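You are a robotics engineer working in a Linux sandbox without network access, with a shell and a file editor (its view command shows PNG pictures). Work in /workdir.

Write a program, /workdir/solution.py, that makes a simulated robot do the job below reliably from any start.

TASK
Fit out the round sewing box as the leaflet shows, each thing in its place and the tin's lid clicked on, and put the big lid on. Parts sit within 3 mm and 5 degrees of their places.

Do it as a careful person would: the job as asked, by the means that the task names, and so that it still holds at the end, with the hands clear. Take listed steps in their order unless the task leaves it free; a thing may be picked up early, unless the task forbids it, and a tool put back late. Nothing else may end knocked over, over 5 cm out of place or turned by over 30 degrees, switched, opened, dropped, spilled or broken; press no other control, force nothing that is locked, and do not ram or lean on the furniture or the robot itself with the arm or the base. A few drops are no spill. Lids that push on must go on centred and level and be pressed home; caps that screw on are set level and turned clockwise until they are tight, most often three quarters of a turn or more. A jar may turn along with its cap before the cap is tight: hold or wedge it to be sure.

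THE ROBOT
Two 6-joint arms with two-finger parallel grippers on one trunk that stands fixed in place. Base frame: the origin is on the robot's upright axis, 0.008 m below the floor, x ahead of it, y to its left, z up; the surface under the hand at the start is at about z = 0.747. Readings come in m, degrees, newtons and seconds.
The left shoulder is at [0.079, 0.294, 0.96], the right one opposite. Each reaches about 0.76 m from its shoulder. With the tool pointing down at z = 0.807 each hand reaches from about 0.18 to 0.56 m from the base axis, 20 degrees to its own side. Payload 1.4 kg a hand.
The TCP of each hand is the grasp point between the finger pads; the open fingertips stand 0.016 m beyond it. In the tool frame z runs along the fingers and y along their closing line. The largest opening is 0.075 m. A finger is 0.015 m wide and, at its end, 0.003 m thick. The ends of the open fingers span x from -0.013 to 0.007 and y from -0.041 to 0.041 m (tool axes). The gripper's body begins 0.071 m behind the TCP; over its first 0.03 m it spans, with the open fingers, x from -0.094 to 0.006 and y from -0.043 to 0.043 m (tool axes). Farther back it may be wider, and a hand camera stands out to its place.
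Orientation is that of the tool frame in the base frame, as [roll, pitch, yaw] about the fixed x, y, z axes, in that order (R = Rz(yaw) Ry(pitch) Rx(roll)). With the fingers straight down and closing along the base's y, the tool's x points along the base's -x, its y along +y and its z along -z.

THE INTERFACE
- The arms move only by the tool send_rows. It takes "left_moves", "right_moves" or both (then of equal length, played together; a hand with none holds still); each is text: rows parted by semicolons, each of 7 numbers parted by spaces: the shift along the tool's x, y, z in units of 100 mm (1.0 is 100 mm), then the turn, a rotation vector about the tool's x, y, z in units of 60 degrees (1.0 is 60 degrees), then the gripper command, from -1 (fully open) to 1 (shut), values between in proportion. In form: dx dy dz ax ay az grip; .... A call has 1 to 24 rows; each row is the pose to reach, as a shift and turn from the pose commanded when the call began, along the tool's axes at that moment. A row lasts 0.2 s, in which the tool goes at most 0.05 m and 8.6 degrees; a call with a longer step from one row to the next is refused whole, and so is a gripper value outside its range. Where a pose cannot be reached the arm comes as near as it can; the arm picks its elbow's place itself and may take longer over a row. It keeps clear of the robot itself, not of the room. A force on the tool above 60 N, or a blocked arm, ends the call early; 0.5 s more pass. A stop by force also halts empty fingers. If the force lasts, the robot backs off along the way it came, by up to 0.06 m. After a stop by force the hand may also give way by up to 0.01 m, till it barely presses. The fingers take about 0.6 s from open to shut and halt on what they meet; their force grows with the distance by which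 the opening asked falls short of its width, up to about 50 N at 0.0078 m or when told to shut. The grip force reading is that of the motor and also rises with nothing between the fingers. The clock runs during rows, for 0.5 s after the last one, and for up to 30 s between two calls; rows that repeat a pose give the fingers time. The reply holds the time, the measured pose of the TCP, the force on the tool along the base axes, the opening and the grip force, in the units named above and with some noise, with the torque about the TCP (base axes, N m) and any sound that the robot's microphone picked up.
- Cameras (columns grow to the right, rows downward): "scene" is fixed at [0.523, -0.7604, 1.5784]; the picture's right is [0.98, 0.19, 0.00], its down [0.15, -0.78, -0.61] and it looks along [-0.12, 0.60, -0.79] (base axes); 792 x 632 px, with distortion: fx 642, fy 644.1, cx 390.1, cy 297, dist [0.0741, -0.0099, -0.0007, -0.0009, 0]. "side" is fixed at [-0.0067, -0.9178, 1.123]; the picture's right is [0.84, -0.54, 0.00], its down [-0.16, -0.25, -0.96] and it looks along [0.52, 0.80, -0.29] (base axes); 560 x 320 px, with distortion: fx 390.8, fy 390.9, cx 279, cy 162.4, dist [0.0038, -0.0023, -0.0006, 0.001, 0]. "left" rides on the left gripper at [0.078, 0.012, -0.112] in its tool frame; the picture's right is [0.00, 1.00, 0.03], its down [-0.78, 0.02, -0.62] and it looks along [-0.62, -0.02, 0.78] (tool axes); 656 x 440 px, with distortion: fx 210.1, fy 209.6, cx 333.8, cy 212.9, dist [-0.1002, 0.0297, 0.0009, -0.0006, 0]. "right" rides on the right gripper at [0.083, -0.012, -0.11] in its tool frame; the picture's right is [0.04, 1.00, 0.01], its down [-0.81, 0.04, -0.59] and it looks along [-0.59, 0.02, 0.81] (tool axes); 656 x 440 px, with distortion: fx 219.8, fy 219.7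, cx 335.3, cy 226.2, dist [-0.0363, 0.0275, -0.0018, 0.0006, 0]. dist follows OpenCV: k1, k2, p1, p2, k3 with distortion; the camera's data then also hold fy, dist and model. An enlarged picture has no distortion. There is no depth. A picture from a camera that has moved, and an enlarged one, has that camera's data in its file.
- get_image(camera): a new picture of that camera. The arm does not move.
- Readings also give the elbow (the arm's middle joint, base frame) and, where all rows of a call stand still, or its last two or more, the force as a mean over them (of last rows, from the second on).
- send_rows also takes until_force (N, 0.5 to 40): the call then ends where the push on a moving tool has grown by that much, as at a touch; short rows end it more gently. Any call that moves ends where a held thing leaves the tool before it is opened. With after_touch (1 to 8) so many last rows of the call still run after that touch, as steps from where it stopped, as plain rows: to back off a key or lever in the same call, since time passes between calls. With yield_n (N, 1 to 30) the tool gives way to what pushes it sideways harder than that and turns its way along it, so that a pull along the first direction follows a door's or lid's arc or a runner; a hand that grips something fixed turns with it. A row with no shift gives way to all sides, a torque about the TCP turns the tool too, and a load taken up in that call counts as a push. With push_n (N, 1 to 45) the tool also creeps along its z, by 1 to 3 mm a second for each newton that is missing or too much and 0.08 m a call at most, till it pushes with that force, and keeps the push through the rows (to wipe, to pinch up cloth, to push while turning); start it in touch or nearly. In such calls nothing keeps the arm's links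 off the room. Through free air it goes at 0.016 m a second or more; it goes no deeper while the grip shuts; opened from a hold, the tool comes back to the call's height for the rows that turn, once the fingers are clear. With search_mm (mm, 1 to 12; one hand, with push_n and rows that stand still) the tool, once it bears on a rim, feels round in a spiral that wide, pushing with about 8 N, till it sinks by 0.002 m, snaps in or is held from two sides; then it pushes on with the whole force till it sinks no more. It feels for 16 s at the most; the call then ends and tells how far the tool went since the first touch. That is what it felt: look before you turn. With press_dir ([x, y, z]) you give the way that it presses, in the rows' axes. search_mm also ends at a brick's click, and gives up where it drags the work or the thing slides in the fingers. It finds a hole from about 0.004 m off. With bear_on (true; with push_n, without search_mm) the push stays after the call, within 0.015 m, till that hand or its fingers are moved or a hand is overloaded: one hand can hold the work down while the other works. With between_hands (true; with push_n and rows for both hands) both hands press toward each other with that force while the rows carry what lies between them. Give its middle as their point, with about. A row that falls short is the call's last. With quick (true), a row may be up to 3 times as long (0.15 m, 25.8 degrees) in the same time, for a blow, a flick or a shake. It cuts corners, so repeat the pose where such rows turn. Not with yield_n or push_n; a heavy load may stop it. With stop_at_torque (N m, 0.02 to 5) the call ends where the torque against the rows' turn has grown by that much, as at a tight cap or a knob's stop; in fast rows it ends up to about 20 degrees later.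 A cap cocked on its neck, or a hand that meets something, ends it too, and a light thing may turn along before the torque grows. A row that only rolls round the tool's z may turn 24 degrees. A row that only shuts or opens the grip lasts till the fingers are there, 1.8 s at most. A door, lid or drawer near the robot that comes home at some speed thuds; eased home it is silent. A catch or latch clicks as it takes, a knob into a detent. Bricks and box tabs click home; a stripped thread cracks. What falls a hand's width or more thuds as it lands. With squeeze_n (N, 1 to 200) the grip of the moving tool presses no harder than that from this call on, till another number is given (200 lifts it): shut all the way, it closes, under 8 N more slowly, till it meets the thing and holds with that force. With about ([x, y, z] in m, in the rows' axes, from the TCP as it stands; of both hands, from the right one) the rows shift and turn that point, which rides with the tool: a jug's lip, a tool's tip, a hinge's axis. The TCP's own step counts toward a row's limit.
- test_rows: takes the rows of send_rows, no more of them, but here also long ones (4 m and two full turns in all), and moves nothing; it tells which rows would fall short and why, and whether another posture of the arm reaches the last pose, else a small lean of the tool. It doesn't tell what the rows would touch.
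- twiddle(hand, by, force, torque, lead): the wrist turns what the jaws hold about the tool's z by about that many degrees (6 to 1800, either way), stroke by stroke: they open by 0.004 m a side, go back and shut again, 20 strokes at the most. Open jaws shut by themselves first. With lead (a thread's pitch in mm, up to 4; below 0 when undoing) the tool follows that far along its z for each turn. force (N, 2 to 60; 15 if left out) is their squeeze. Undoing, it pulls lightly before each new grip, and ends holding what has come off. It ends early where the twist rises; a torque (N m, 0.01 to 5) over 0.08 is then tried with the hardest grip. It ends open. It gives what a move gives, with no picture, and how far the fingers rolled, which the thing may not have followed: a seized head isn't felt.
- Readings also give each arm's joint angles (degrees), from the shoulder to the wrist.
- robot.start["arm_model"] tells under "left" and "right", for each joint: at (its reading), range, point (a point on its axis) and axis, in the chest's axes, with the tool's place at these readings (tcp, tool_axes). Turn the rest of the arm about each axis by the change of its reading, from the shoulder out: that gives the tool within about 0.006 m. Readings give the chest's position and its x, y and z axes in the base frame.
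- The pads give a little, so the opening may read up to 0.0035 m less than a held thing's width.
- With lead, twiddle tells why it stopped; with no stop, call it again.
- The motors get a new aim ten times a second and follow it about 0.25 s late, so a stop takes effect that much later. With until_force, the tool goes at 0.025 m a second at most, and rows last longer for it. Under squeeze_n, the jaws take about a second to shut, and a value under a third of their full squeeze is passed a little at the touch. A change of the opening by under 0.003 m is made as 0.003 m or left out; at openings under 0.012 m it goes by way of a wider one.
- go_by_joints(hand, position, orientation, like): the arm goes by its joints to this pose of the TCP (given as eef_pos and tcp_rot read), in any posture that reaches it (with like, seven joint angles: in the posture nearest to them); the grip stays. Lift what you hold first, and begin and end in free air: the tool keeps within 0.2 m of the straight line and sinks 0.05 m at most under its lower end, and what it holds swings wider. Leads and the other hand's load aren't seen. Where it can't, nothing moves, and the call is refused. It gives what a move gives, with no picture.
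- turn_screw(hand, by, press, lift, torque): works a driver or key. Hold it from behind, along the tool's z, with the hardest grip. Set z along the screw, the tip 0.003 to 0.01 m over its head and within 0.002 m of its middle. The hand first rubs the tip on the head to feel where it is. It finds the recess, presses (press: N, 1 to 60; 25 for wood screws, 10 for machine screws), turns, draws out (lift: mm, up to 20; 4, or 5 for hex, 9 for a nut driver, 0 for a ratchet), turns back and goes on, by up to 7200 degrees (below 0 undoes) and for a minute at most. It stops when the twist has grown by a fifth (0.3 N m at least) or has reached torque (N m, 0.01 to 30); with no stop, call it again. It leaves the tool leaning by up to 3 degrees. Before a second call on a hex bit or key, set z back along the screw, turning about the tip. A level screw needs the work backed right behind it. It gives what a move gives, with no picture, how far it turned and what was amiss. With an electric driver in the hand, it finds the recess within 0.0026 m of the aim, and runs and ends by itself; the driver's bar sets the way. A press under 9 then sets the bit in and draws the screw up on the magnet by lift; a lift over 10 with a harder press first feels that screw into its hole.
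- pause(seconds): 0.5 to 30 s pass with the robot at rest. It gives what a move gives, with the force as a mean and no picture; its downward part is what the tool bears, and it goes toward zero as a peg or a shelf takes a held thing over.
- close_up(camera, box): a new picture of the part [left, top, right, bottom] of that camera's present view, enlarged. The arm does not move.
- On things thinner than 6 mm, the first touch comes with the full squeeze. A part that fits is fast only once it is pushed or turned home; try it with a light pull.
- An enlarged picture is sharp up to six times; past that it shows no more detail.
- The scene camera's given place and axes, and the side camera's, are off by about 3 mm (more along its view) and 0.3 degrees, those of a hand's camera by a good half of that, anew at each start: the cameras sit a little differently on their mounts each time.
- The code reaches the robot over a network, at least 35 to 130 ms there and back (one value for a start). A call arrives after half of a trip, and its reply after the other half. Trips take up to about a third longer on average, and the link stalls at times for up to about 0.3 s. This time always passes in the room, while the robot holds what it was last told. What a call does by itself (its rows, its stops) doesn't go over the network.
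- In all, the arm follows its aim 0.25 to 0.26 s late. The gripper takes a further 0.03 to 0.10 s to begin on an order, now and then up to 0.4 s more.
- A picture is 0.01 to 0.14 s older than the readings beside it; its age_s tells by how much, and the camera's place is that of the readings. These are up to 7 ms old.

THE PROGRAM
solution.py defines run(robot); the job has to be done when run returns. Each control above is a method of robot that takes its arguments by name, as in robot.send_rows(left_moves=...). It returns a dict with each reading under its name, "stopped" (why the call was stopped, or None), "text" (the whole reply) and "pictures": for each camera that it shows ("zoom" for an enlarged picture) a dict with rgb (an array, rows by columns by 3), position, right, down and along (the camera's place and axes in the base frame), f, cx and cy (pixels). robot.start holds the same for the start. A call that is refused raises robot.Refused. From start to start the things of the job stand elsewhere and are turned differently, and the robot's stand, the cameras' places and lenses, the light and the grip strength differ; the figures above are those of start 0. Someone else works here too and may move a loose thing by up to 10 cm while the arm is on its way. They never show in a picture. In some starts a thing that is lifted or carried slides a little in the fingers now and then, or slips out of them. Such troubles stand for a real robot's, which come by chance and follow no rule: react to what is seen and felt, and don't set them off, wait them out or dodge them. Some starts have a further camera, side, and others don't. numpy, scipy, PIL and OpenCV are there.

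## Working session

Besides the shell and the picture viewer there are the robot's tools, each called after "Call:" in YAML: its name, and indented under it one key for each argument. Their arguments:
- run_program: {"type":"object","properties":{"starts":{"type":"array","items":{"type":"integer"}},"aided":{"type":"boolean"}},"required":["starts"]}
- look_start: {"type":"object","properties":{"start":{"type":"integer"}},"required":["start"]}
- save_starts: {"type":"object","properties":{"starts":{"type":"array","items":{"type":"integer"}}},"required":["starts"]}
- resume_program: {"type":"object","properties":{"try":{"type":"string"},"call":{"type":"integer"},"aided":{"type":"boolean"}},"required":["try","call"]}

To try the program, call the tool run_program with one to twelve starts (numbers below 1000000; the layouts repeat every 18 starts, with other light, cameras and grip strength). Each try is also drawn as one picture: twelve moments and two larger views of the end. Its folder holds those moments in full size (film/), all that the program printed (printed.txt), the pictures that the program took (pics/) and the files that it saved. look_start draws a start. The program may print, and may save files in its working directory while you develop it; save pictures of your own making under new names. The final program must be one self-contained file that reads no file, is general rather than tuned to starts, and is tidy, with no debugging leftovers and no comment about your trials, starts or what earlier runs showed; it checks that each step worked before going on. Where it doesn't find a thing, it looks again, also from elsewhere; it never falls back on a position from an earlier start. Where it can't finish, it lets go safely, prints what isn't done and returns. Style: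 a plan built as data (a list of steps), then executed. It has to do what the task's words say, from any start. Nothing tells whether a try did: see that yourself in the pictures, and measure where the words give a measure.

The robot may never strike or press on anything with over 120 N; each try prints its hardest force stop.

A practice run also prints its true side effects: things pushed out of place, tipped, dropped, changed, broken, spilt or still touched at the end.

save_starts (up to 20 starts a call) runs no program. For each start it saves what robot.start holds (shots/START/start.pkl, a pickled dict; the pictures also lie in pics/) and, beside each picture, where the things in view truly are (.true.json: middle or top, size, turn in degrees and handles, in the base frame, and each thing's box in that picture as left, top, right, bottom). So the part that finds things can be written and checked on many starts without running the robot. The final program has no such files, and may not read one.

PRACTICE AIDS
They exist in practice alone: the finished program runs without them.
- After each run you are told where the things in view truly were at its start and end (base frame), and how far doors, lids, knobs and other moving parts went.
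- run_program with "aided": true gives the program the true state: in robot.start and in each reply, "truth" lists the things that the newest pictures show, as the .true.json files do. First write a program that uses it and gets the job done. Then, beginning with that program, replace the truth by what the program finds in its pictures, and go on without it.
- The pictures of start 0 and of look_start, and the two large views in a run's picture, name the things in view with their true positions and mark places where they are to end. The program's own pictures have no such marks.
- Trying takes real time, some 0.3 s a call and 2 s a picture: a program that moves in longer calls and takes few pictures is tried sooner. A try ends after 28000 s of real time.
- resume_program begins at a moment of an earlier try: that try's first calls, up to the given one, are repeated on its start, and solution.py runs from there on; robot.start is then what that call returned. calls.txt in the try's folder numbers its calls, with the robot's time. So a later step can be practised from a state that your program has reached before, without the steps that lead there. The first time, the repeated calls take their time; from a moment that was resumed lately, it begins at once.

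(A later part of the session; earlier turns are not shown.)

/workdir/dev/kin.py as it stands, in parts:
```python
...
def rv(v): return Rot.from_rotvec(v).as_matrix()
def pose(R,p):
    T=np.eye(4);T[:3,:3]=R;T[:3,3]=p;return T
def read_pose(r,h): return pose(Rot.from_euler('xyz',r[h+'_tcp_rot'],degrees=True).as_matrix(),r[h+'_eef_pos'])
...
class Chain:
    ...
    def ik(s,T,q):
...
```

```bash
cd /workdir; head -c 2200 runs/003_start4/printed.txt; echo; grep -v '^{' runs/003_start4/printed.txt | sed -n '20,104p' | sed -E 's/fk \[[^]]*\] //; s/dt[0-9.]* //; s/None \[\]//; s/ F \[.*//; s/  */ /g'
```

```text
t0.8 dt0.39 err mm [0. 0. 0.] fk [ 0.1 -0.1  0.4] q [15.5 12.4 91.7 75.6 89.6 15.3] dq [-0.03 -0.08  0.   -0.02 -0.04 -0.03] F [0.0, 0.7, -0.2] None []
time: 0.8
left_eef_pos: [0.2737, 0.4399, 1.0047]
left_tcp_rot: [179.5, -0.2, -179.7]
left_ft_force: [-0.2, 0.5, 0.2]
left_mean force: [0.53, 0.05, -0.06]
left_moment: [0.0, -0.02, 0.05]
left_gripper_width: 0.075
left_grip_force: 0.0
left_joint angles: [-28.2, 4.8, 0.0, 94.0, 81.2, 90.5, -27.9]
left_elbow: [0.0968, 0.32, 1.2229]
right_eef_pos: [0.3338, -0.2108, 0.9756]
right_tcp_rot: [179.6, 0.1, -179.8]
right_ft_force: [0.0, 0.7, -0.2]
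right_mean force: [-0.17, 0.17, 0.01]
right_moment: [0.01, 0.0, -0.01]
right_gripper_width: 0.075
right_grip_force: 0.0
right_joint angles: [15.5, 12.4, 0.0, 91.7, 75.6, 89.6, 15.3]
right_elbow: [0.134, -0.279, 1.218]
right joints allow a turn about the tool's z of: [100.0, -140.0]
chest position: [-0.0, 0.0, 0.96]
chest axes: [[1.0, 0.0, 0.0], [0.0, 1.0, 0.0], [0.0, 0.0, 1.0]]
{'stopped': None, 'time': 0.8, 'left_eef_pos': [0.2737, 0.4399, 1.0047], 'left_tcp_rot': [179.5, -0.2, -179.7], 'left_ft_force': [-0.2, 0.5, 0.2], 'left_mean force': [0.53, 0.05, -0.06], 'left_moment': [0.0, -0.02, 0.05], 'left_gripper_width': 0.075, 'left_grip_force': 0.0, 'left_joint angles': [-28.2, 4.8, 0.0, 94.0, 81.2, 90.5, -27.9], 'left_elbow': [0.0968, 0.32, 1.2229], 'right_eef_pos': [0.3338, -0.2108, 0.9756], 'right_tcp_rot': [179.6, 0.1, -179.8], 'right_ft_force': [0.0, 0.7, -0.2], 'right_mean force': [-0.17, 0.17, 0.01], 'right_moment': [0.01, 0.0, -0.01], 'right_gripper_width': 0.075, 'right_grip_force': 0.0, 'right_joint angles': [15.5, 12.4, 0.0, 91.7, 75.6, 89.6, 15.3], 'right_elbow': [0.134, -0.279, 1.218], "right joints allow a turn about the tool's z of": [100.0, -140.0], 'chest position': [-0.0, 0.0, 0.96], 'chest axes': [[1.0, 0.0, 0.0], [0.0, 1.0, 0.0], [0.0, 0.0, 1.0]], 'truth': [{'name': 'cream divider', 'centre': [0.442, 0.24, 0.77], 'size': [0.21, 0.004, 0.036], 'yaw': 5.0, 'tilt': 0, 'foot_top_z': [0.752, 0.788]}, {'name': 'teal divider', 'centre': [0.438, 0.284, 0.771], 'size': [0.21, 0.004, 0.036], 'yaw': 5.0, 'tilt': 0, 'foot_top_z': [0.753, 0.789]}, {'name': 'red cotton reel', '
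right_elbow: [0.134, -0.279, 1.218]
right joints allow a turn about the tool's z of: [100.0, -140.0]
chest position: [-0.0, 0.0, 0.96]
chest axes: [[1.0, 0.0, 0.0], [0.0, 1.0, 0.0], [0.0, 0.0, 1.0]]
t2.6 err mm [-1.6 1. 0.3] q [24.1 41.2 73.6 65.3 89.6 23.9] dq [ 0.08 -0.21 0.33 -0.02 -0.4 -0.12]
t3.5 err mm [-1. 1.5 -0.1] q [24.1 41.3 73.4 65.2 89.6 23.9] dq [ 0.08 -0.11 0.13 -0.12 -0.4 -0.12]
t6.3 err mm [-1. 1.5 -0.1] q [24.1 41.3 73.4 65.2 89.6 23.9] dq [ 0.08 -0.11 0.13 -0.12 -0.4 -0.12]
joint 0
t7.2 err mm [0.3 1.3 0.6] q [27.1 41.6 72.8 65.6 89.8 24. ] dq [ 0.08 0.19 -0.47 0.28 -0.2 -0.02]
t8.0 err mm [ 0.5 0.4 -0.3] q [27.2 41.6 73.1 65.4 89.7 24. ] dq [-0.12 0.19 -0.17 0.08 -0.3 -0.02]
t8.8 err mm [-0.7 0. -1.2] q [27.6 41.5 73.4 65.3 89.9 24. ] dq [-0.02 0.09 0.13 -0.02 -0.1 -0.02]
t9.9 err mm [-0.7 0.8 -0.9] q [27.4 41.5 73.3 65.3 89.9 24. ] dq [ 0.08 0.09 0.03 -0.02 -0.1 -0.02]
t10.7 err mm [-0.8 -0.2 -0.8] q [27. 41.4 73.4 65.3 89.9 24. ] dq [-0.02 -0.01 0.13 -0.02 -0.1 -0.02]
t11.6 err mm [-0.5 0.2 -0.9] q [26.8 41.5 73.4 65.2 89.9 23.9] dq [ 0.08 0.09 0.13 -0.12 -0.1 -0.12]
t12.4 err mm [ 0.2 0.5 -0.8] q [26.4 41.5 73.3 65.2 89.9 24. ] dq [-0.02 0.09 0.03 -0.12 -0.1 -0.02]
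t13.2 err mm [ 0.1 0.1 -0.7] q [26.1 41.5 73.2 65.3 89.9 23.9] dq [-0.02 0.09 -0.07 -0.02 -0.1 -0.12]
t14.2 err mm [-0.4 0.8 -1. ] q [25.9 41.5 73.3 65.2 89.9 24. ] dq [ 0.08 0.09 0.03 -0.12 -0.1 -0.02]
t15.0 err mm [-0.5 0.8 -0.9] q [25.6 41.5 73.4 65.2 89.9 24. ] dq [ 0.08 0.09 0.13 -0.12 -0.1 -0.02]
t15.8 err mm [-0.3 0.5 -1.1] q [25.1 41.5 73.3 65.3 89.9 23.9] dq [ 0.08 0.09 0.03 -0.02 -0.1 -0.12]
t16.7 err mm [-1. 0.6 -1.3] q [24.1 41.5 73.4 65.2 89.9 23.9] dq [ 0.08 0.09 0.13 -0.12 -0.1 -0.12]
t17.5 err mm [-0.3 0.7 -0.4] q [23.1 41.5 73.2 65.4 89.9 23.9] dq [ 0.08 0.09 -0.07 0.08 -0.1 -0.12]
t18.3 err mm [-1. -0.3 -0.9] q [21. 41.4 73.5 65.3 90. 23.9] dq [-0.02 -0.01 0.23 -0.02 0. -0.12]
t19.2 err mm [-1.6 0.3 -0.8] q [24.1 41.4 73.5 65.4 89.9 24. ] dq [ 0.08 -0.01 0.23 0.08 -0.1 -0.02]
joint 1
t20.0 err mm [-1.4 -0.5 -2.1] q [24. 39.8 73.5 65.3 89.9 24. ] dq [-0.02 0.19 0.23 -0.02 -0.1 -0.02]
t20.9 err mm [-0. 0. -1.3] q [24. 39.8 73. 65.5 89.9 24. ] dq [-0.02 0.37 -0.27 0.18 -0.1 -0.02]
t21.7 err mm [-1.1 0.2 -1.5] q [24.1 39.1 73.8 64.9 90. 24. ] dq [ 0.08 -0.15 0.53 -0.42 0. -0.02]
t22.5 err mm [-0.5 0.2 0. ] q [24.1 39.1 73.8 64.9 90. 24. ] dq [ 0.08 -0.33 0.53 -0.42 0. -0.02]
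t23.4 err mm [0.1 0.8 0.6] q [24.1 39.6 73.2 65.3 90.1 24. ] dq [ 0.08 -0.01 -0.07 -0.02 0.1 -0.02]
t24.2 err mm [0.2 1.1 1.6] q [24.2 39.6 73.2 65.2 90.1 24. ] dq [ 0.18 -0.19 -0.07 -0.12 0.1 -0.02]
t25.0 err mm [-0.5 0.7 1.1] q [24.2 39.6 73.6 65.1 90.1 24. ] dq [ 0.18 -0.37 0.33 -0.22 0.1 -0.02]
t25.9 err mm [0.4 0.7 0.7] q [24.1 40.3 72.8 65.7 90. 24. ] dq [ 0.08 0.15 -0.47 0.38 0. -0.02]
t26.7 err mm [-0.6 0.1 0.2] q [24.1 40.3 73.3 65.4 90. 24. ] dq [ 0.08 -0.03 0.03 0.08 0. -0.02]
t27.6 err mm [-0.8 0.3 0.5] q [24.1 40.3 73.6 65.3 90. 24. ] dq [ 0.08 -0.21 0.33 -0.02 0. -0.02]
t28.4 err mm [-0.9 0.2 1.4] q [24.1 40.3 73.8 65.1 90. 24. ] dq [ 0.08 -0.51 0.53 -0.22 0. -0.02]
t29.2 err mm [-0.8 -0.3 0.8] q [24. 41. 73.8 65.1 90. 24. ] dq [-0.02 -0.41 0.53 -0.22 0. -0.02]
t30.1 err mm [-1. -0.3 1.3] q [24.1 41.5 73.8 65.1 90. 24. ] dq [ 0.08 -0.51 0.53 -0.22 0. -0.02]
t30.9 err mm [-0.3 0.4 2.2] q [24.1 42.6 73.7 65.1 90.1 24. ] dq [ 0.08 -0.61 0.43 -0.22 0.1 -0.02]
t31.8 err mm [-1.6 -0.3 -1.1] q [24.1 41.3 73.7 65.2 90.1 24. ] dq [ 0.08 -0.11 0.43 -0.12 0.1 -0.02]
joint 2
t32.7 err mm [-1.2 0. -0.8] q [24.1 41.3 75.5 65.1 90. 24. ] dq [ 0.08 -0.11 0.43 -0.22 0. -0.02]
t33.5 err mm [-0.4 0.3 -0.6] q [24.1 41.3 75.6 65.1 90. 24. ] dq [ 0.08 -0.11 0.35 -0.22 0. -0.02]
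t34.3 err mm [-0.5 0.1 -0.8] q [24.1 41.3 75.8 65. 90. 24. ] dq [ 0.08 -0.11 0.37 -0.32 0. -0.02]
t35.2 err mm [-0.2 0.2 -0.4] q [24.1 41.4 75.4 65.1 90. 24. ] dq [ 0.08 -0.01 0.15 -0.22 0. -0.02]
t36.0 err mm [-0.1 0.3 -0.1] q [24.1 41.3 75.2 65.2 90. 24. ] dq [ 0.08 -0.11 0.13 -0.12 0. -0.02]
t36.9 err mm [-0.4 0.5 0.1] q [24.1 41.3 74.9 65.3 90. 24. ] dq [ 0.08 -0.11 0.01 -0.02 0. -0.02]
t37.7 err mm [-0.7 0.7 -0.3] q [24.2 41.3 74.8 65.3 90. 24. ] dq [ 0.18 -0.11 0.09 -0.02 0. -0.02]
t38.5 err mm [-0.5 0.8 -0.5] q [24.1 41.5 74.5 65.3 90. 24. ] dq [ 0.08 0.09 -0.03 -0.02 0. -0.02]
t39.4 err mm [0.6 1.5 0.7] q [24.2 41.6 73.8 65.6 90. 24. ] dq [ 0.18 0.19 -0.55 0.28 0. -0.02]
t40.2 err mm [-0. 1.4 0.4] q [24.2 41.6 73.7 65.7 90. 24. ] dq [ 0.18 0.19 -0.47 0.38 0. -0.02]
t41.1 err mm [-1.3 1.1 -0.4] q [24.2 41.3 74.1 65.2 90. 24. ] dq [ 0.18 -0.11 0.23 -0.12 0. -0.02]
t42.0 err mm [-1. 0.5 -0.9] q [24.2 41.3 73.7 65.1 90. 24. ] dq [ 0.18 -0.11 0.43 -0.22 0. -0.02]
t42.8 err mm [-1.9 0.6 -0.2] q [24.2 41.2 73. 65.3 90. 24. ] dq [ 0.18 -0.21 0.33 -0.02 0. -0.02]
t43.6 err mm [0.1 0.8 1. ] q [24.1 41.4 71.2 65.4 90. 24. ] dq [ 0.08 -0.01 -0.27 0.08 0. -0.02]
t44.5 err mm [-0.3 0.3 0.1] q [24.1 41.4 73.3 65.3 90. 24. ] dq [ 0.08 -0.01 0.03 -0.02 0. -0.02]
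joint 3
t45.3 err mm [ 0.5 0.7 -0.6] q [24.1 41.3 73.5 67.8 90. 24. ] dq [ 0.08 -0.11 0.23 -0.52 0. -0.02]
t46.2 err mm [-0.1 1.4 0.6] q [24.2 41.3 73.3 68.5 90.1 24. ] dq [ 0.18 -0.11 0.03 -0.12 0.1 -0.02]
t47.0 err mm [0.1 0.8 1. ] q [24.1 41.3 73.1 69. 90. 24. ] dq [ 0.08 -0.11 -0.17 0.08 0. -0.02]
t47.8 err mm [-0. 0.9 0.6] q [24.2 41.5 73.1 68.8 90.1 24. ] dq [ 0.18 0.09 -0.17 0.18 0.1 -0.02]
t48.7 err mm [-0.7 -0.3 -1.2] q [24. 41.5 73.4 68.3 89.9 24. ] dq [-0.02 0.09 0.13 -0.02 -0.1 -0.02]
t49.5 err mm [-0.6 0.2 -0.8] q [24.1 41.4 73.4 68. 90. 24. ] dq [ 0.08 -0.01 0.13 -0.02 0. -0.02]
t50.4 err mm [-1.6 -0.2 -0.8] q [24.1 41.5 73.4 67.9 90. 24. ] dq [ 0.08 0.09 0.13 0.18 0. -0.02]
t51.2 err mm [-1.2 0.1 -1. ] q [24.1 41.5 73.4 67.6 90. 24. ] dq [ 0.08 0.09 0.13 0.18 0. -0.02]
t52.0 err mm [-0.8 0.1 -0.9] q [24.1 41.5 73.4 67.1 90. 24. ] dq [ 0.08 0.09 0.13 -0.02 0. -0.02]
t52.9 err mm [-2.1 -0.2 -0.7] q [24.1 41.5 73.4 67.1 90. 24. ] dq [ 0.08 0.09 0.13 0.28 0. -0.02]
t53.7 err mm [-1.5 0.1 -0.4] q [24.2 41.5 73.3 66.6 90. 24. ] dq [ 0.18 0.09 0.03 0.28 0. -0.02]
t54.5 err mm [-1.1 0.1 -0.3] q [24.1 41.4 73.4 65.4 90.1 24. ] dq [ 0.08 -0.01 0.13 0.08 0.1 -0.02]
t55.4 err mm [-2.3 -0.1 -0.9] q [24.1 41.4 73.6 64.4 90.1 24. ] dq [ 0.08 -0.01 0.33 0.08 0.1 -0.02]
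t56.2 err mm [-0.9 0.6 1.2] q [24.1 41.4 72.9 62.9 90. 24. ] dq [ 0.08 -0.01 -0.37 0.58 0. -0.02]
t57.1 err mm [ 1.1 0.4 -0.7] q [24. 41.3 73.5 64.8 90. 24. ] dq [-0.02 -0.11 0.23 -0.52 0. -0.02]
joint 4
t57.9 err mm [-0.3 1.2 0.8] q [24. 41.3 73.3 65.3 92.6 24. ] dq [-0.02 -0.11 0.03 -0.02 -0.4 -0.02]
t58.8 err mm [-1.3 0.6 0.1] q [24.1 41.2 73.6 65.2 93. 24. ] dq [ 0.08 -0.21 0.33 -0.12 -0.3 -0.02]
t59.6 err mm [-1.3 0.6 -0.1] q [23.9 41.2 73.6 65.2 93. 24. ] dq [-0.12 -0.21 0.33 -0.12 -0.6 -0.02]
t60.4 err mm [-1. 0.1 -0.1] q [24. 41.3 73.6 65.3 93. 24. ] dq [-0.02 -0.11 0.33 -0.02 -0.3 -0.02]
t61.3 err mm [-0.1 0.8 1. ] q [24.1 41.3 73.2 65.4 93. 24. ] dq [ 0.08 -0.11 -0.07 0.08 0. -0.02]
t62.1 err mm [0. 0.6 1.3] q [24.2 41.3 73.2 65.4 93. 24. ] dq [ 0.18 -0.11 -0.07 0.08 0.3 -0.02]
t63.0 err mm [0.5 0.2 1.7] q [24.1 41.3 73. 65.5 92.7 24. ] dq [ 0.08 -0.11 -0.27 0.18 0.3 -0.02]
t63.8 err mm [ 0.2 -0. 1. ] q [24.2 41.3 73.1 65.5 92.6 24. ] dq [ 0.18 -0.11 -0.17 0.18 0.5 -0.02]
t64.6 err mm [-0.5 -0.2 -0.4] q [24.2 41.3 73.5 65.2 92.1 24. ] dq [ 0.18 -0.11 0.23 -0.12 0.3 -0.02]
t65.5 err mm [-0.5 -0.5 -0.4] q [24.1 41.3 73.5 65.2 91.7 24. ] dq [ 0.08 -0.11 0.23 -0.12 0.2 -0.02]
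t66.3 err mm [-0.7 -0.8 -0.2] q [24.1 41.2 73.6 65.2 91.3 24. ] dq [ 0.08 -0.21 0.33 -0.12 0.3 -0.02]
t67.1 err mm [-0.9 -0.3 -0.4] q [24.1 41.2 73.6 65.2 90.2 24. ] dq [ 0.08 -0.21 0.33 -0.12 0.2 -0.02]
t68.0 err mm [-1. -0.3 -0.4] q [24.3 41.3 73.5 65.3 89.6 24. ] dq [ 0.28 -0.11 0.23 -0.02 0.6 -0.02]
```

```bash
cd /workdir; ls runs/003_start4/pics | head -40; python3 -c "
import cv2,numpy as np,glob
f=sorted(glob.glob('runs/003_start4/pics/*.png'))[4:]
ims=[cv2.imread(x) for x in f]
print([i.shape for i in ims])
cv2.imwrite('v/a.png',np.vstack([np.hstack([ims[0],ims[4],ims[8]]),np.hstack([ims[1],ims[5],ims[9]])]))
"
```

```text
000_left.json
000_left.png
000_right.json
000_right.png
000_scene.json
000_scene.png
000_side.json
000_side.png
112_right.json
112_right.png
113_zoom.json
113_zoom.png
115_right.json
115_right.png
116_zoom.json
116_zoom.png
119_right.json
119_right.png
120_zoom.json
120_zoom.png
122_right.json
122_right.png
123_zoom.json
123_zoom.png
125_right.json
125_right.png
126_zoom.json
126_zoom.png
[(440, 656, 3), (444, 656, 3), (440, 656, 3), (444, 656, 3), (440, 656, 3), (444, 656, 3), (440, 656, 3), (444, 656, 3), (440, 656, 3), (444, 656, 3)]
```

View /workdir/v/a.png

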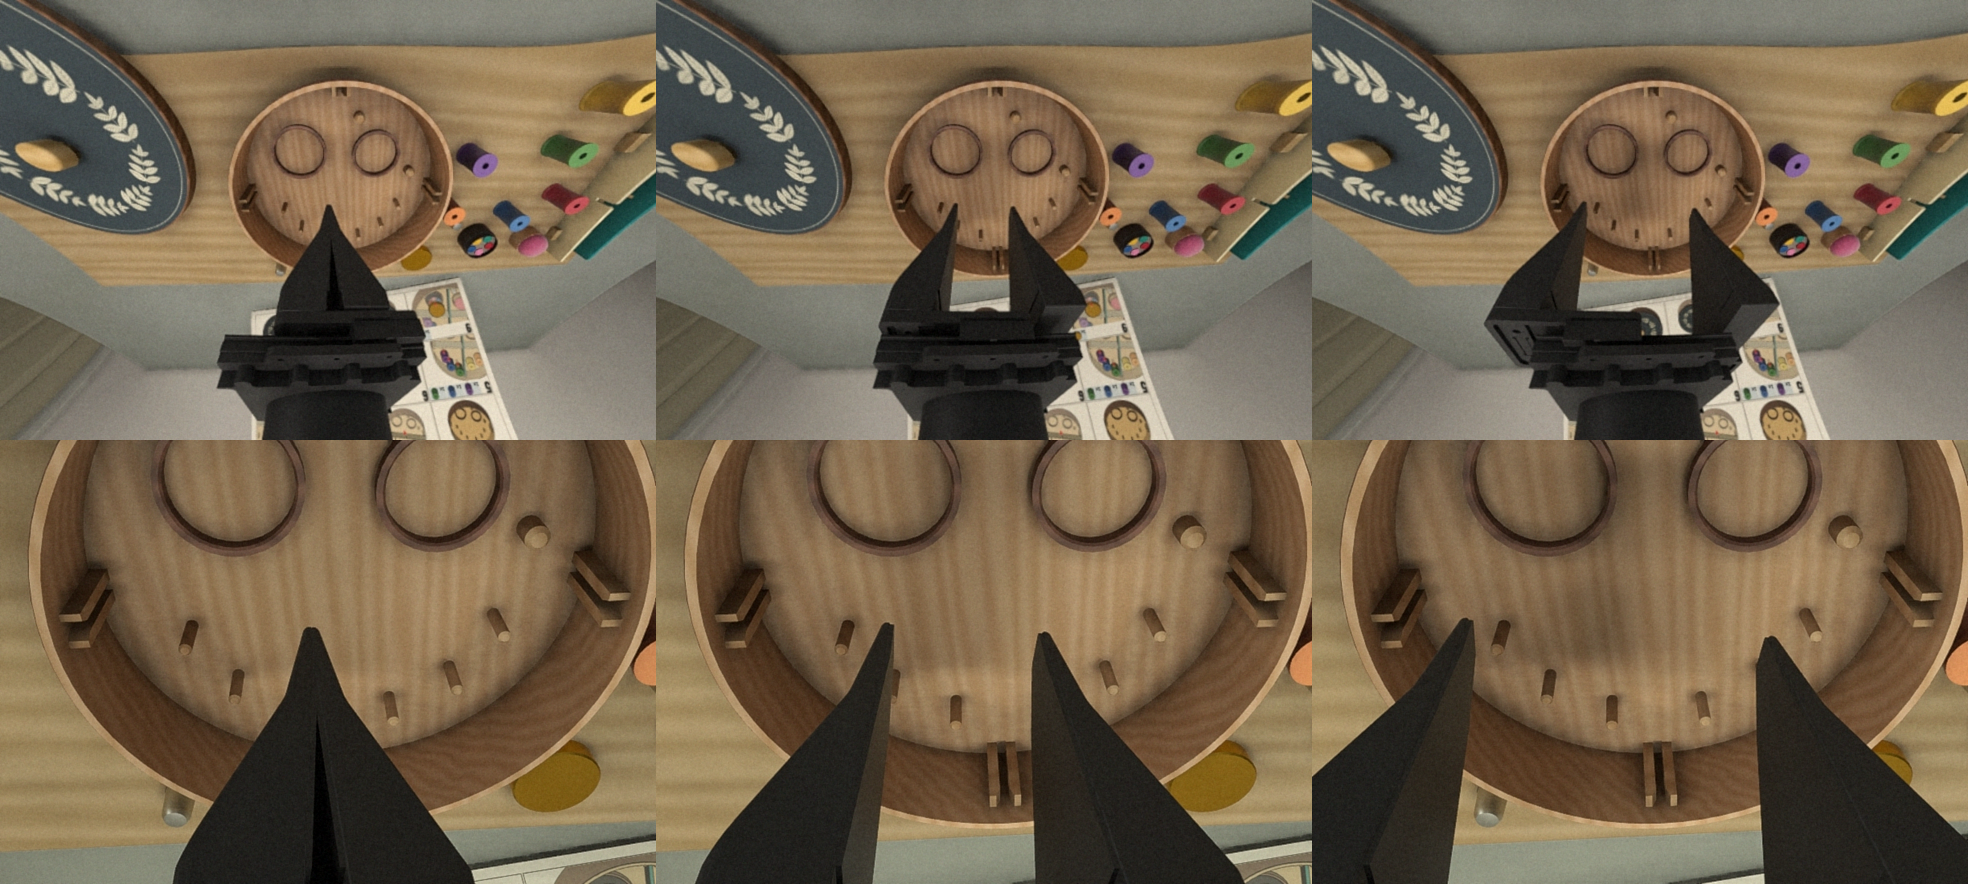

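View /workdir/runs/003_start4/film.png

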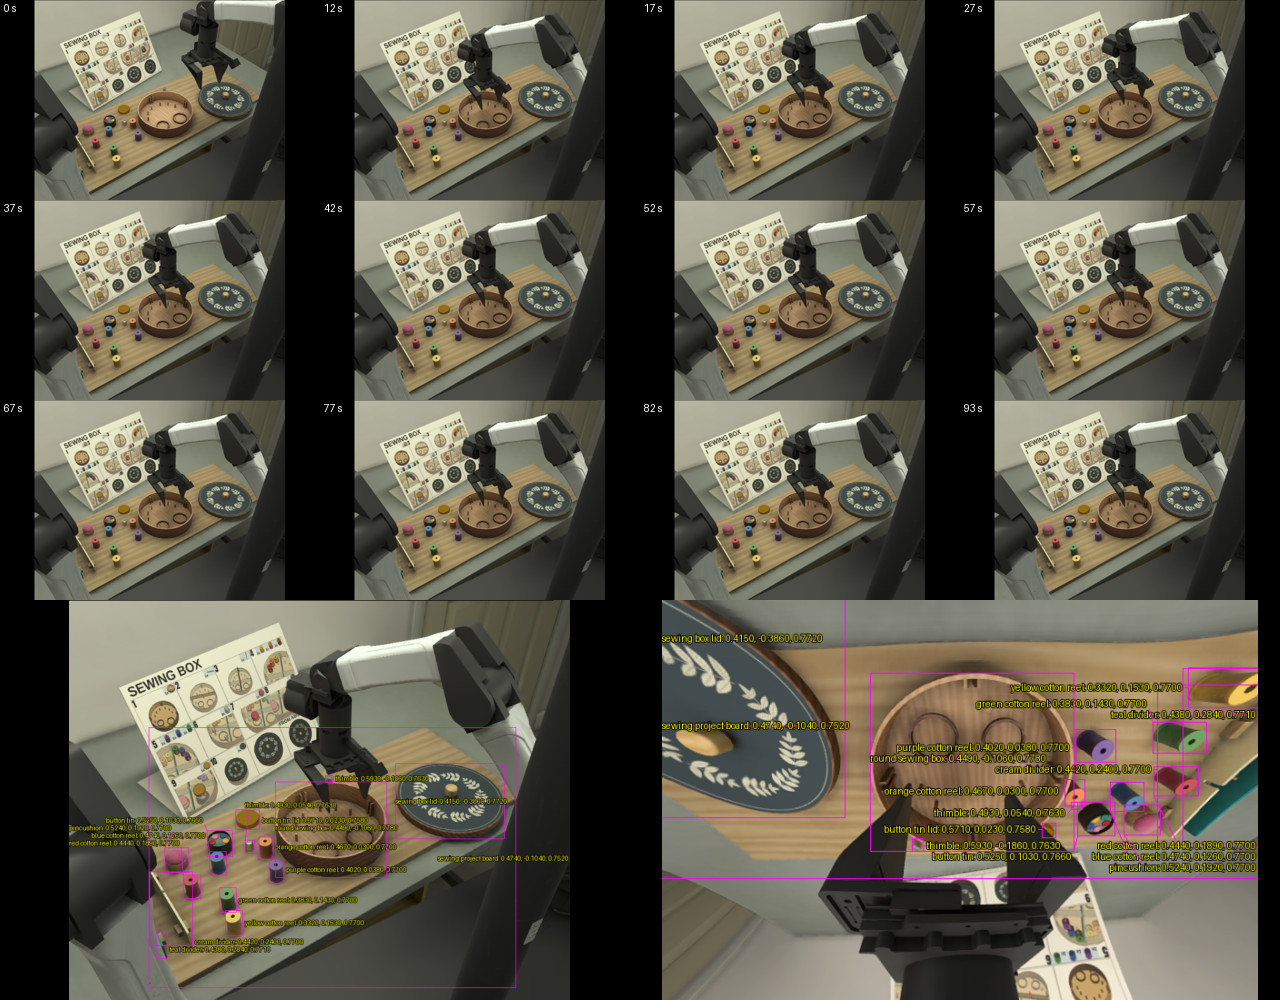

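```bash
cd /workdir; df -h . | tail -1; cat dev/kin.py > solution.py; cat >> solution.py <<'EOF'
import time,pickle,cv2
def proj(p,X):
    d=(np.atleast_2d(X)-p['position'])@np.array([p['right'],p['down'],p['along']]).T
    x,y=d[:,0]/d[:,2],d[:,1]/d[:,2]
    k=p.get('dist',np.zeros(5));r=x*x+y*y;s=1+k[0]*r+k[1]*r*r
    return np.c_[p['f']*x*s+p['cx'],p['f']*y*s+p['cy']]
def toolR(yaw,tilt):
    return rv([0,0,np.radians(yaw)])@rv([0,-np.radians(tilt),0])@np.diag([-1.,1,-1])
def run(robot):
    S=robot.start
    ch={h:Chain(S,h) for h in('left','right')}
    cmd={h:read_pose(S,h) for h in ch}
    Q={h:ch[h].at.copy() for h in ch}
    last={'r':S}
    log=[]
    def go(h,T,grip=-1,hold=2):
        q,e=ch[h].ik(T,Q[h])
        if e>1e-3 or q[2]<np.radians(20): return False
        Q[h]=q
        A=cmd[h];D=np.linalg.inv(A)@T
        w=Rot.from_matrix(D[:3,:3]).as_rotvec();d=D[:3,3]
        n=int(max(np.linalg.norm(d)/0.04,np.degrees(np.linalg.norm(w))/8.3))+1
        rows=[np.r_[d*f*10,np.degrees(w)*f/60,grip] for f in list(np.arange(1,n+1)/n)+[1]*hold]
        r=robot.send_rows(**{h+'_moves':';'.join(' '.join('%.5f'%v for v in x) for x in rows)})
        if r['stopped']: print('STOP',r['stopped'])
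        cmd[h]=T;last['r']=r
        return True
    def shot(tag,cam,X=None,rad=None,box=None):
        if X is not None:
            p=dict(S['pictures'][cam])
            if cam in ch:
                D=read_pose(last['r'],cam)@np.linalg.inv(read_pose(S,cam))
                p['position']=D[:3,:3]@p['position']+D[:3,3]
                for k in('right','down','along'):p[k]=D[:3,:3]@p[k]
            u=proj(p,X)[0];s=rad*p['f']/((X-p['position'])@p['along'])
            H,W=p['rgb'].shape[:2]
            box=[max(0,u[0]-s),max(0,u[1]-s),min(W,u[0]+s),min(H,u[1]+s)]
        try:
            r=robot.get_image(camera=cam) if box is None else robot.close_up(camera=cam,box=[int(v) for v in box])
        except robot.Refused as e:
            print('refused',tag,box,e);return
        p=dict(list(r['pictures'].values())[0])
        p['png']=cv2.imencode('.png',p.pop('rgb'))[1]
        log.append(dict(tag=tag,cam=cam,pic=p,box=box,read={k:v for k,v in last['r'].items() if k not in('pictures','truth','text')},cmd={h:cmd[h].copy() for h in cmd}))
    for h,s in(('left',1),('right',-1)):
        go(h,pose(toolR(45*s,0),[0.26,0.5*s,0.98]));go(h,pose(toolR(85*s,0),[0.09,0.62*s,0.96]))
    shot('scene','scene')
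    r=robot.get_image(camera='scene')
    tr={(t['name'],tuple(t['centre'])):t for t in S['truth']+r['truth']}.values()
    B=[t for t in tr if t['name'].startswith('round')][0];c=np.array(B['centre']);z0=B['foot_top_z'][0]
    shot('box','scene',c,0.115)
    if 'side' in S['pictures']: shot('side','side'); shot('box','side',c,0.08)
    Rb=rv([0,0,np.radians(B['yaw']+90)])
    for y in(-0.3,-0.08,0.14,0.32):
        shot('tile','scene',c+Rb@[0.025,y,0],0.19)
    for h,s in(('left',1),('right',-1)):
        go(h,pose(toolR(45*s,0),[0.26,0.5*s,0.98]));go(h,pose(toolR(0,0),[0.34,0.25*s,0.98]))
        base=np.array([0.06,0.3*s])
        for yaw,tilt,off,z in[(0,0,(-.1,0),.2),(0,25,(-.03,0),.2),(0,0,(-.04,0),.12),(40,10,(0,.03),.10),(-40,10,(0,-.03),.10),(0,30,(.05,0),.09),(0,15,(0,0),.09),(70,0,(-.05,0),.1),(-70,0,(-.05,0),.1),(0,38,(0,0),.1),(30,32,(0,.04),.1),(-30,32,(0,-.04),.1)]:
            a=np.degrees(np.arctan2(*(c[:2]-base)[::-1]))
            p=c+rv([0,0,np.radians(a)])@[*off,0];p[2]=z0+z
            if go(h,pose(toolR(a+yaw,tilt),p),grip=0.3):
                shot('over',h);shot('overz',h,c,0.115)
        if go(h,pose(toolR(-15*s,50),[c[0]+0.03,c[1]+0.15*s,z0+0.25]),grip=-1):
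            shot('leaf',h);shot('leafz',h,box=[170,60,490,275])
        go(h,pose(toolR(-30*s,10),[c[0]-0.1,c[1]+0.15*s,z0+0.18]),grip=0.3)
        for t in tr:
            if 'board' in t['name'] or t is B: continue
            X=np.array(t['centre']);d=np.linalg.norm(X[:2]-base)
            if (X[1]>0)!=(s>0): continue
            a=np.degrees(np.arctan2(*(X[:2]-base)[::-1]))
            if 'divider' in t['name']: a=(t['yaw']+90)%180-90
            for tilt in(5,15,25,35,42):
                if go(h,pose(toolR(a,tilt),[X[0],X[1],z0+0.095]),grip=-1):
                    shot('at '+t['name'],h);shot('atz '+t['name'],h,X,max(0.045,t['size'][0]*.6));break
        go(h,pose(toolR(0,0),[0.34,0.25*s,0.98]));go(h,pose(toolR(45*s,0),[0.26,0.5*s,0.98]))
    go('left',pose(toolR(0,0),[0.33,0.13,1.0]),grip=0)
    go('right',pose(toolR(0,0),[0.34,-0.25,0.98]))
    print(go('right',pose(toolR(90,55),[0.35,-0.05,1.08])))
    shot('grip','right');shot('gripz','right',np.array([0.35,0.13,1.05]),0.09)
    go('left',pose(toolR(-90,0),[0.33,0.15,1.0]),grip=0)
    shot('grip','right');shot('gripz','right',np.array([0.33,0.15,1.05]),0.09)
    pickle.dump(dict(log=log,truth=list(tr),start={k:v for k,v in S.items()}),open('log.pkl','wb'))
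EOF
```

```text
/dev/vda        252G  1.5G   80G   2% /
```

Call:
run_program:
  starts: [0,4]
  aided: true

```text
start 0: the program ran to its end; ended at 140 s after 151 calls; force stops 0; side effects: none; picture: runs/004_start0/film.png
truly, at the start (base frame, m): cream divider middle [0.386, 0.34, 0.777], turned -176.0 degrees; teal divider middle [0.405, 0.282, 0.778], turned -160.0 degrees; red cotton reel middle [0.291, 0.186, 0.777], turned -157.0 degrees; orange cotton reel middle [0.331, 0.077, 0.777], turned 163.0 degrees; yellow cotton reel middle [0.443, 0.233, 0.777], turned 156.0 degrees; purple cotton reel middle [0.27, 0.036, 0.777], turned -100.0 degrees; blue cotton reel middle [0.347, 0.198, 0.777], turned 4.0 degrees; green cotton reel middle [0.467, 0.067, 0.777], turned -111.0 degrees; thimble middle [0.302, 0.112, 0.77], turned 111.0 degrees; thimble middle [0.397, 0.112, 0.77], turned -28.0 degrees; pincushion middle [0.503, 0.227, 0.777], turned -107.0 degrees; button tin middle [0.481, 0.163, 0.773], turned 133.0 degrees; sewing box lid middle [0.351, -0.378, 0.779], turned 50.0 degrees; button tin lid middle [0.544, 0.058, 0.765], turned 1.0 degrees; round sewing box middle [0.391, -0.071, 0.785], turned -86.0 degrees; sewing project board middle [0.416, -0.07, 0.759], turned -86.0 degrees
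truly, at the end (base frame, m): cream divider middle [0.386, 0.34, 0.777], turned -176.0 degrees; teal divider middle [0.405, 0.282, 0.778], turned -160.0 degrees; red cotton reel middle [0.27, 0.257, 0.777], turned -156.0 degrees; orange cotton reel middle [0.331, 0.077, 0.777], turned 163.0 degrees; yellow cotton reel middle [0.443, 0.233, 0.777], turned 156.0 degrees; purple cotton reel middle [0.27, 0.036, 0.777], turned -100.0 degrees; blue cotton reel middle [0.347, 0.198, 0.777], turned 4.0 degrees; green cotton reel middle [0.467, 0.067, 0.777], turned -111.0 degrees; thimble middle [0.302, 0.112, 0.77], turned 111.0 degrees; thimble middle [0.397, 0.112, 0.77], turned -28.0 degrees; pincushion middle [0.503, 0.227, 0.777], turned -107.0 degrees; button tin middle [0.481, 0.163, 0.773], turned 133.0 degrees; sewing box lid middle [0.351, -0.378, 0.779], turned 50.0 degrees; button tin lid middle [0.544, 0.058, 0.765], turned 1.0 degrees; round sewing box middle [0.391, -0.071, 0.785], turned -86.0 degrees; sewing project board middle [0.416, -0.07, 0.759], turned -86.0 degrees
True

start 4: the program ran to its end; ended at 126 s after 127 calls; force stops 0; side effects: none; picture: runs/004_start4/film.png
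truly, at the start (base frame, m): cream divider middle [0.442, 0.24, 0.77], turned 5.0 degrees; teal divider middle [0.438, 0.284, 0.771], turned 5.0 degrees; red cotton reel middle [0.444, 0.189, 0.77], turned 130.0 degrees; orange cotton reel middle [0.467, 0.03, 0.77], turned 62.0 degrees; yellow cotton reel middle [0.332, 0.153, 0.77], turned -94.0 degrees; green cotton reel middle [0.383, 0.143, 0.77], turned -174.0 degrees; blue cotton reel middle [0.474, 0.126, 0.77], turned 79.0 degrees; purple cotton reel middle [0.402, 0.038, 0.77], turned -35.0 degrees; thimble middle [0.493, 0.054, 0.763], turned 44.0 degrees; thimble middle [0.593, -0.186, 0.763], turned -133.0 degrees; pincushion middle [0.524, 0.192, 0.77], turned -180.0 degrees; button tin middle [0.525, 0.103, 0.766], turned 88.0 degrees; sewing box lid middle [0.415, -0.386, 0.772], turned 140.0 degrees; button tin lid middle [0.571, 0.023, 0.758], turned -47.0 degrees; round sewing box middle [0.449, -0.106, 0.778], turned -85.0 degrees; sewing project board middle [0.474, -0.104, 0.752], turned -85.0 degrees
truly, at the end (base frame, m): cream divider middle [0.442, 0.24, 0.77], turned 5.0 degrees; teal divider middle [0.438, 0.284, 0.771], turned 5.0 degrees; red cotton reel middle [0.444, 0.189, 0.77], turned 130.0 degrees; orange cotton reel middle [0.467, 0.03, 0.77], turned 62.0 degrees; yellow cotton reel middle [0.332, 0.153, 0.77], turned -94.0 degrees; green cotton reel middle [0.383, 0.143, 0.77], turned -174.0 degrees; blue cotton reel middle [0.474, 0.126, 0.77], turned 79.0 degrees; purple cotton reel middle [0.402, 0.038, 0.77], turned -35.0 degrees; thimble middle [0.493, 0.054, 0.763], turned 44.0 degrees; thimble middle [0.593, -0.186, 0.763], turned -133.0 degrees; pincushion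 middle [0.524, 0.192, 0.77], turned -180.0 degrees; button tin middle [0.525, 0.103, 0.766], turned 88.0 degrees; sewing box lid middle [0.415, -0.386, 0.772], turned 140.0 degrees; button tin lid middle [0.571, 0.023, 0.758], turned -47.0 degrees; round sewing box middle [0.449, -0.106, 0.778], turned -85.0 degrees; sewing project board middle [0.474, -0.104, 0.752], turned -85.0 degrees
True
```

```bash
cd /workdir; du -sh runs/*
```

```text
17M	runs/002_start4
11M	runs/003_start4
91M	runs/004_start0
72M	runs/004_start4
```

```bash
cd /workdir; cat > dev/util.py <<'EOF'
import pickle,cv2,numpy as np,glob
def load(d):
    D=pickle.load(open(d+'/log.pkl','rb'))
    for e in D['log']:
        e['pic']['rgb']=cv2.imdecode(e['pic'].pop('png'),1)
    return D
def sheet(ims,name,cols=3,w=660,labels=None):
    out=[]
    h=int(w*0.72)
    for i,im in enumerate(ims):
        s=min(w/im.shape[1],h/im.shape[0])
        a=cv2.resize(im,None,fx=s,fy=s,interpolation=cv2.INTER_AREA if s<1 else cv2.INTER_CUBIC)[:h,:w]
        c=np.zeros((h,w,3),np.uint8);c[:a.shape[0],:a.shape[1]]=a
        if labels: cv2.putText(c,str(labels[i]),(4,14),0,0.5,(255,255,0),1)
        out.append(c)
    while len(out)%cols: out.append(np.zeros_like(out[0]))
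    cv2.imwrite('/workdir/v/'+name+'.png',np.vstack([np.hstack(out[i:i+cols]) for i in range(0,len(out),cols)])[:,:,::-1])
EOF
cd dev; python3 -c "
from util import *
D=load('../runs/004_start0');L=D['log']
print([(i,e['tag'],e['cam'][0]) for i,e in enumerate(L) if not e['tag'].startswith('over')])
sel=[e for e in L if e['tag'].startswith('atz') and 'reel' not in e['tag']]+[e for e in L if e['tag'] in('gripz','leafz')]
sheet([e['pic']['rgb'] for e in sel],'a',4,490)
"
```

```text
[(0, 'scene', 's'), (1, 'box', 's'), (2, 'side', 's'), (3, 'box', 's'), (4, 'tile', 's'), (5, 'tile', 's'), (6, 'tile', 's'), (7, 'tile', 's'), (32, 'leaf', 'l'), (33, 'leafz', 'l'), (34, 'at cream divider', 'l'), (35, 'atz cream divider', 'l'), (36, 'at teal divider', 'l'), (37, 'atz teal divider', 'l'), (38, 'at red cotton reel', 'l'), (39, 'atz red cotton reel', 'l'), (40, 'at orange cotton reel', 'l'), (41, 'atz orange cotton reel', 'l'), (42, 'at yellow cotton reel', 'l'), (43, 'atz yellow cotton reel', 'l'), (44, 'at purple cotton reel', 'l'), (45, 'atz purple cotton reel', 'l'), (46, 'at blue cotton reel', 'l'), (47, 'atz blue cotton reel', 'l'), (48, 'at green cotton reel', 'l'), (49, 'atz green cotton reel', 'l'), (50, 'at thimble', 'l'), (51, 'atz thimble', 'l'), (52, 'at thimble', 'l'), (53, 'atz thimble', 'l'), (54, 'at pincushion', 'l'), (55, 'atz pincushion', 'l'), (56, 'at button tin', 'l'), (57, 'atz button tin', 'l'), (58, 'at button tin lid', 'l'), (59, 'atz button tin lid', 'l'), (84, 'leaf', 'r'), (85, 'leafz', 'r'), (86, 'at sewing box lid', 'r'), (87, 'atz sewing box lid', 'r'), (88, 'grip', 'r'), (89, 'gripz', 'r'), (90, 'grip', 'r'), (91, 'gripz', 'r')]
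```

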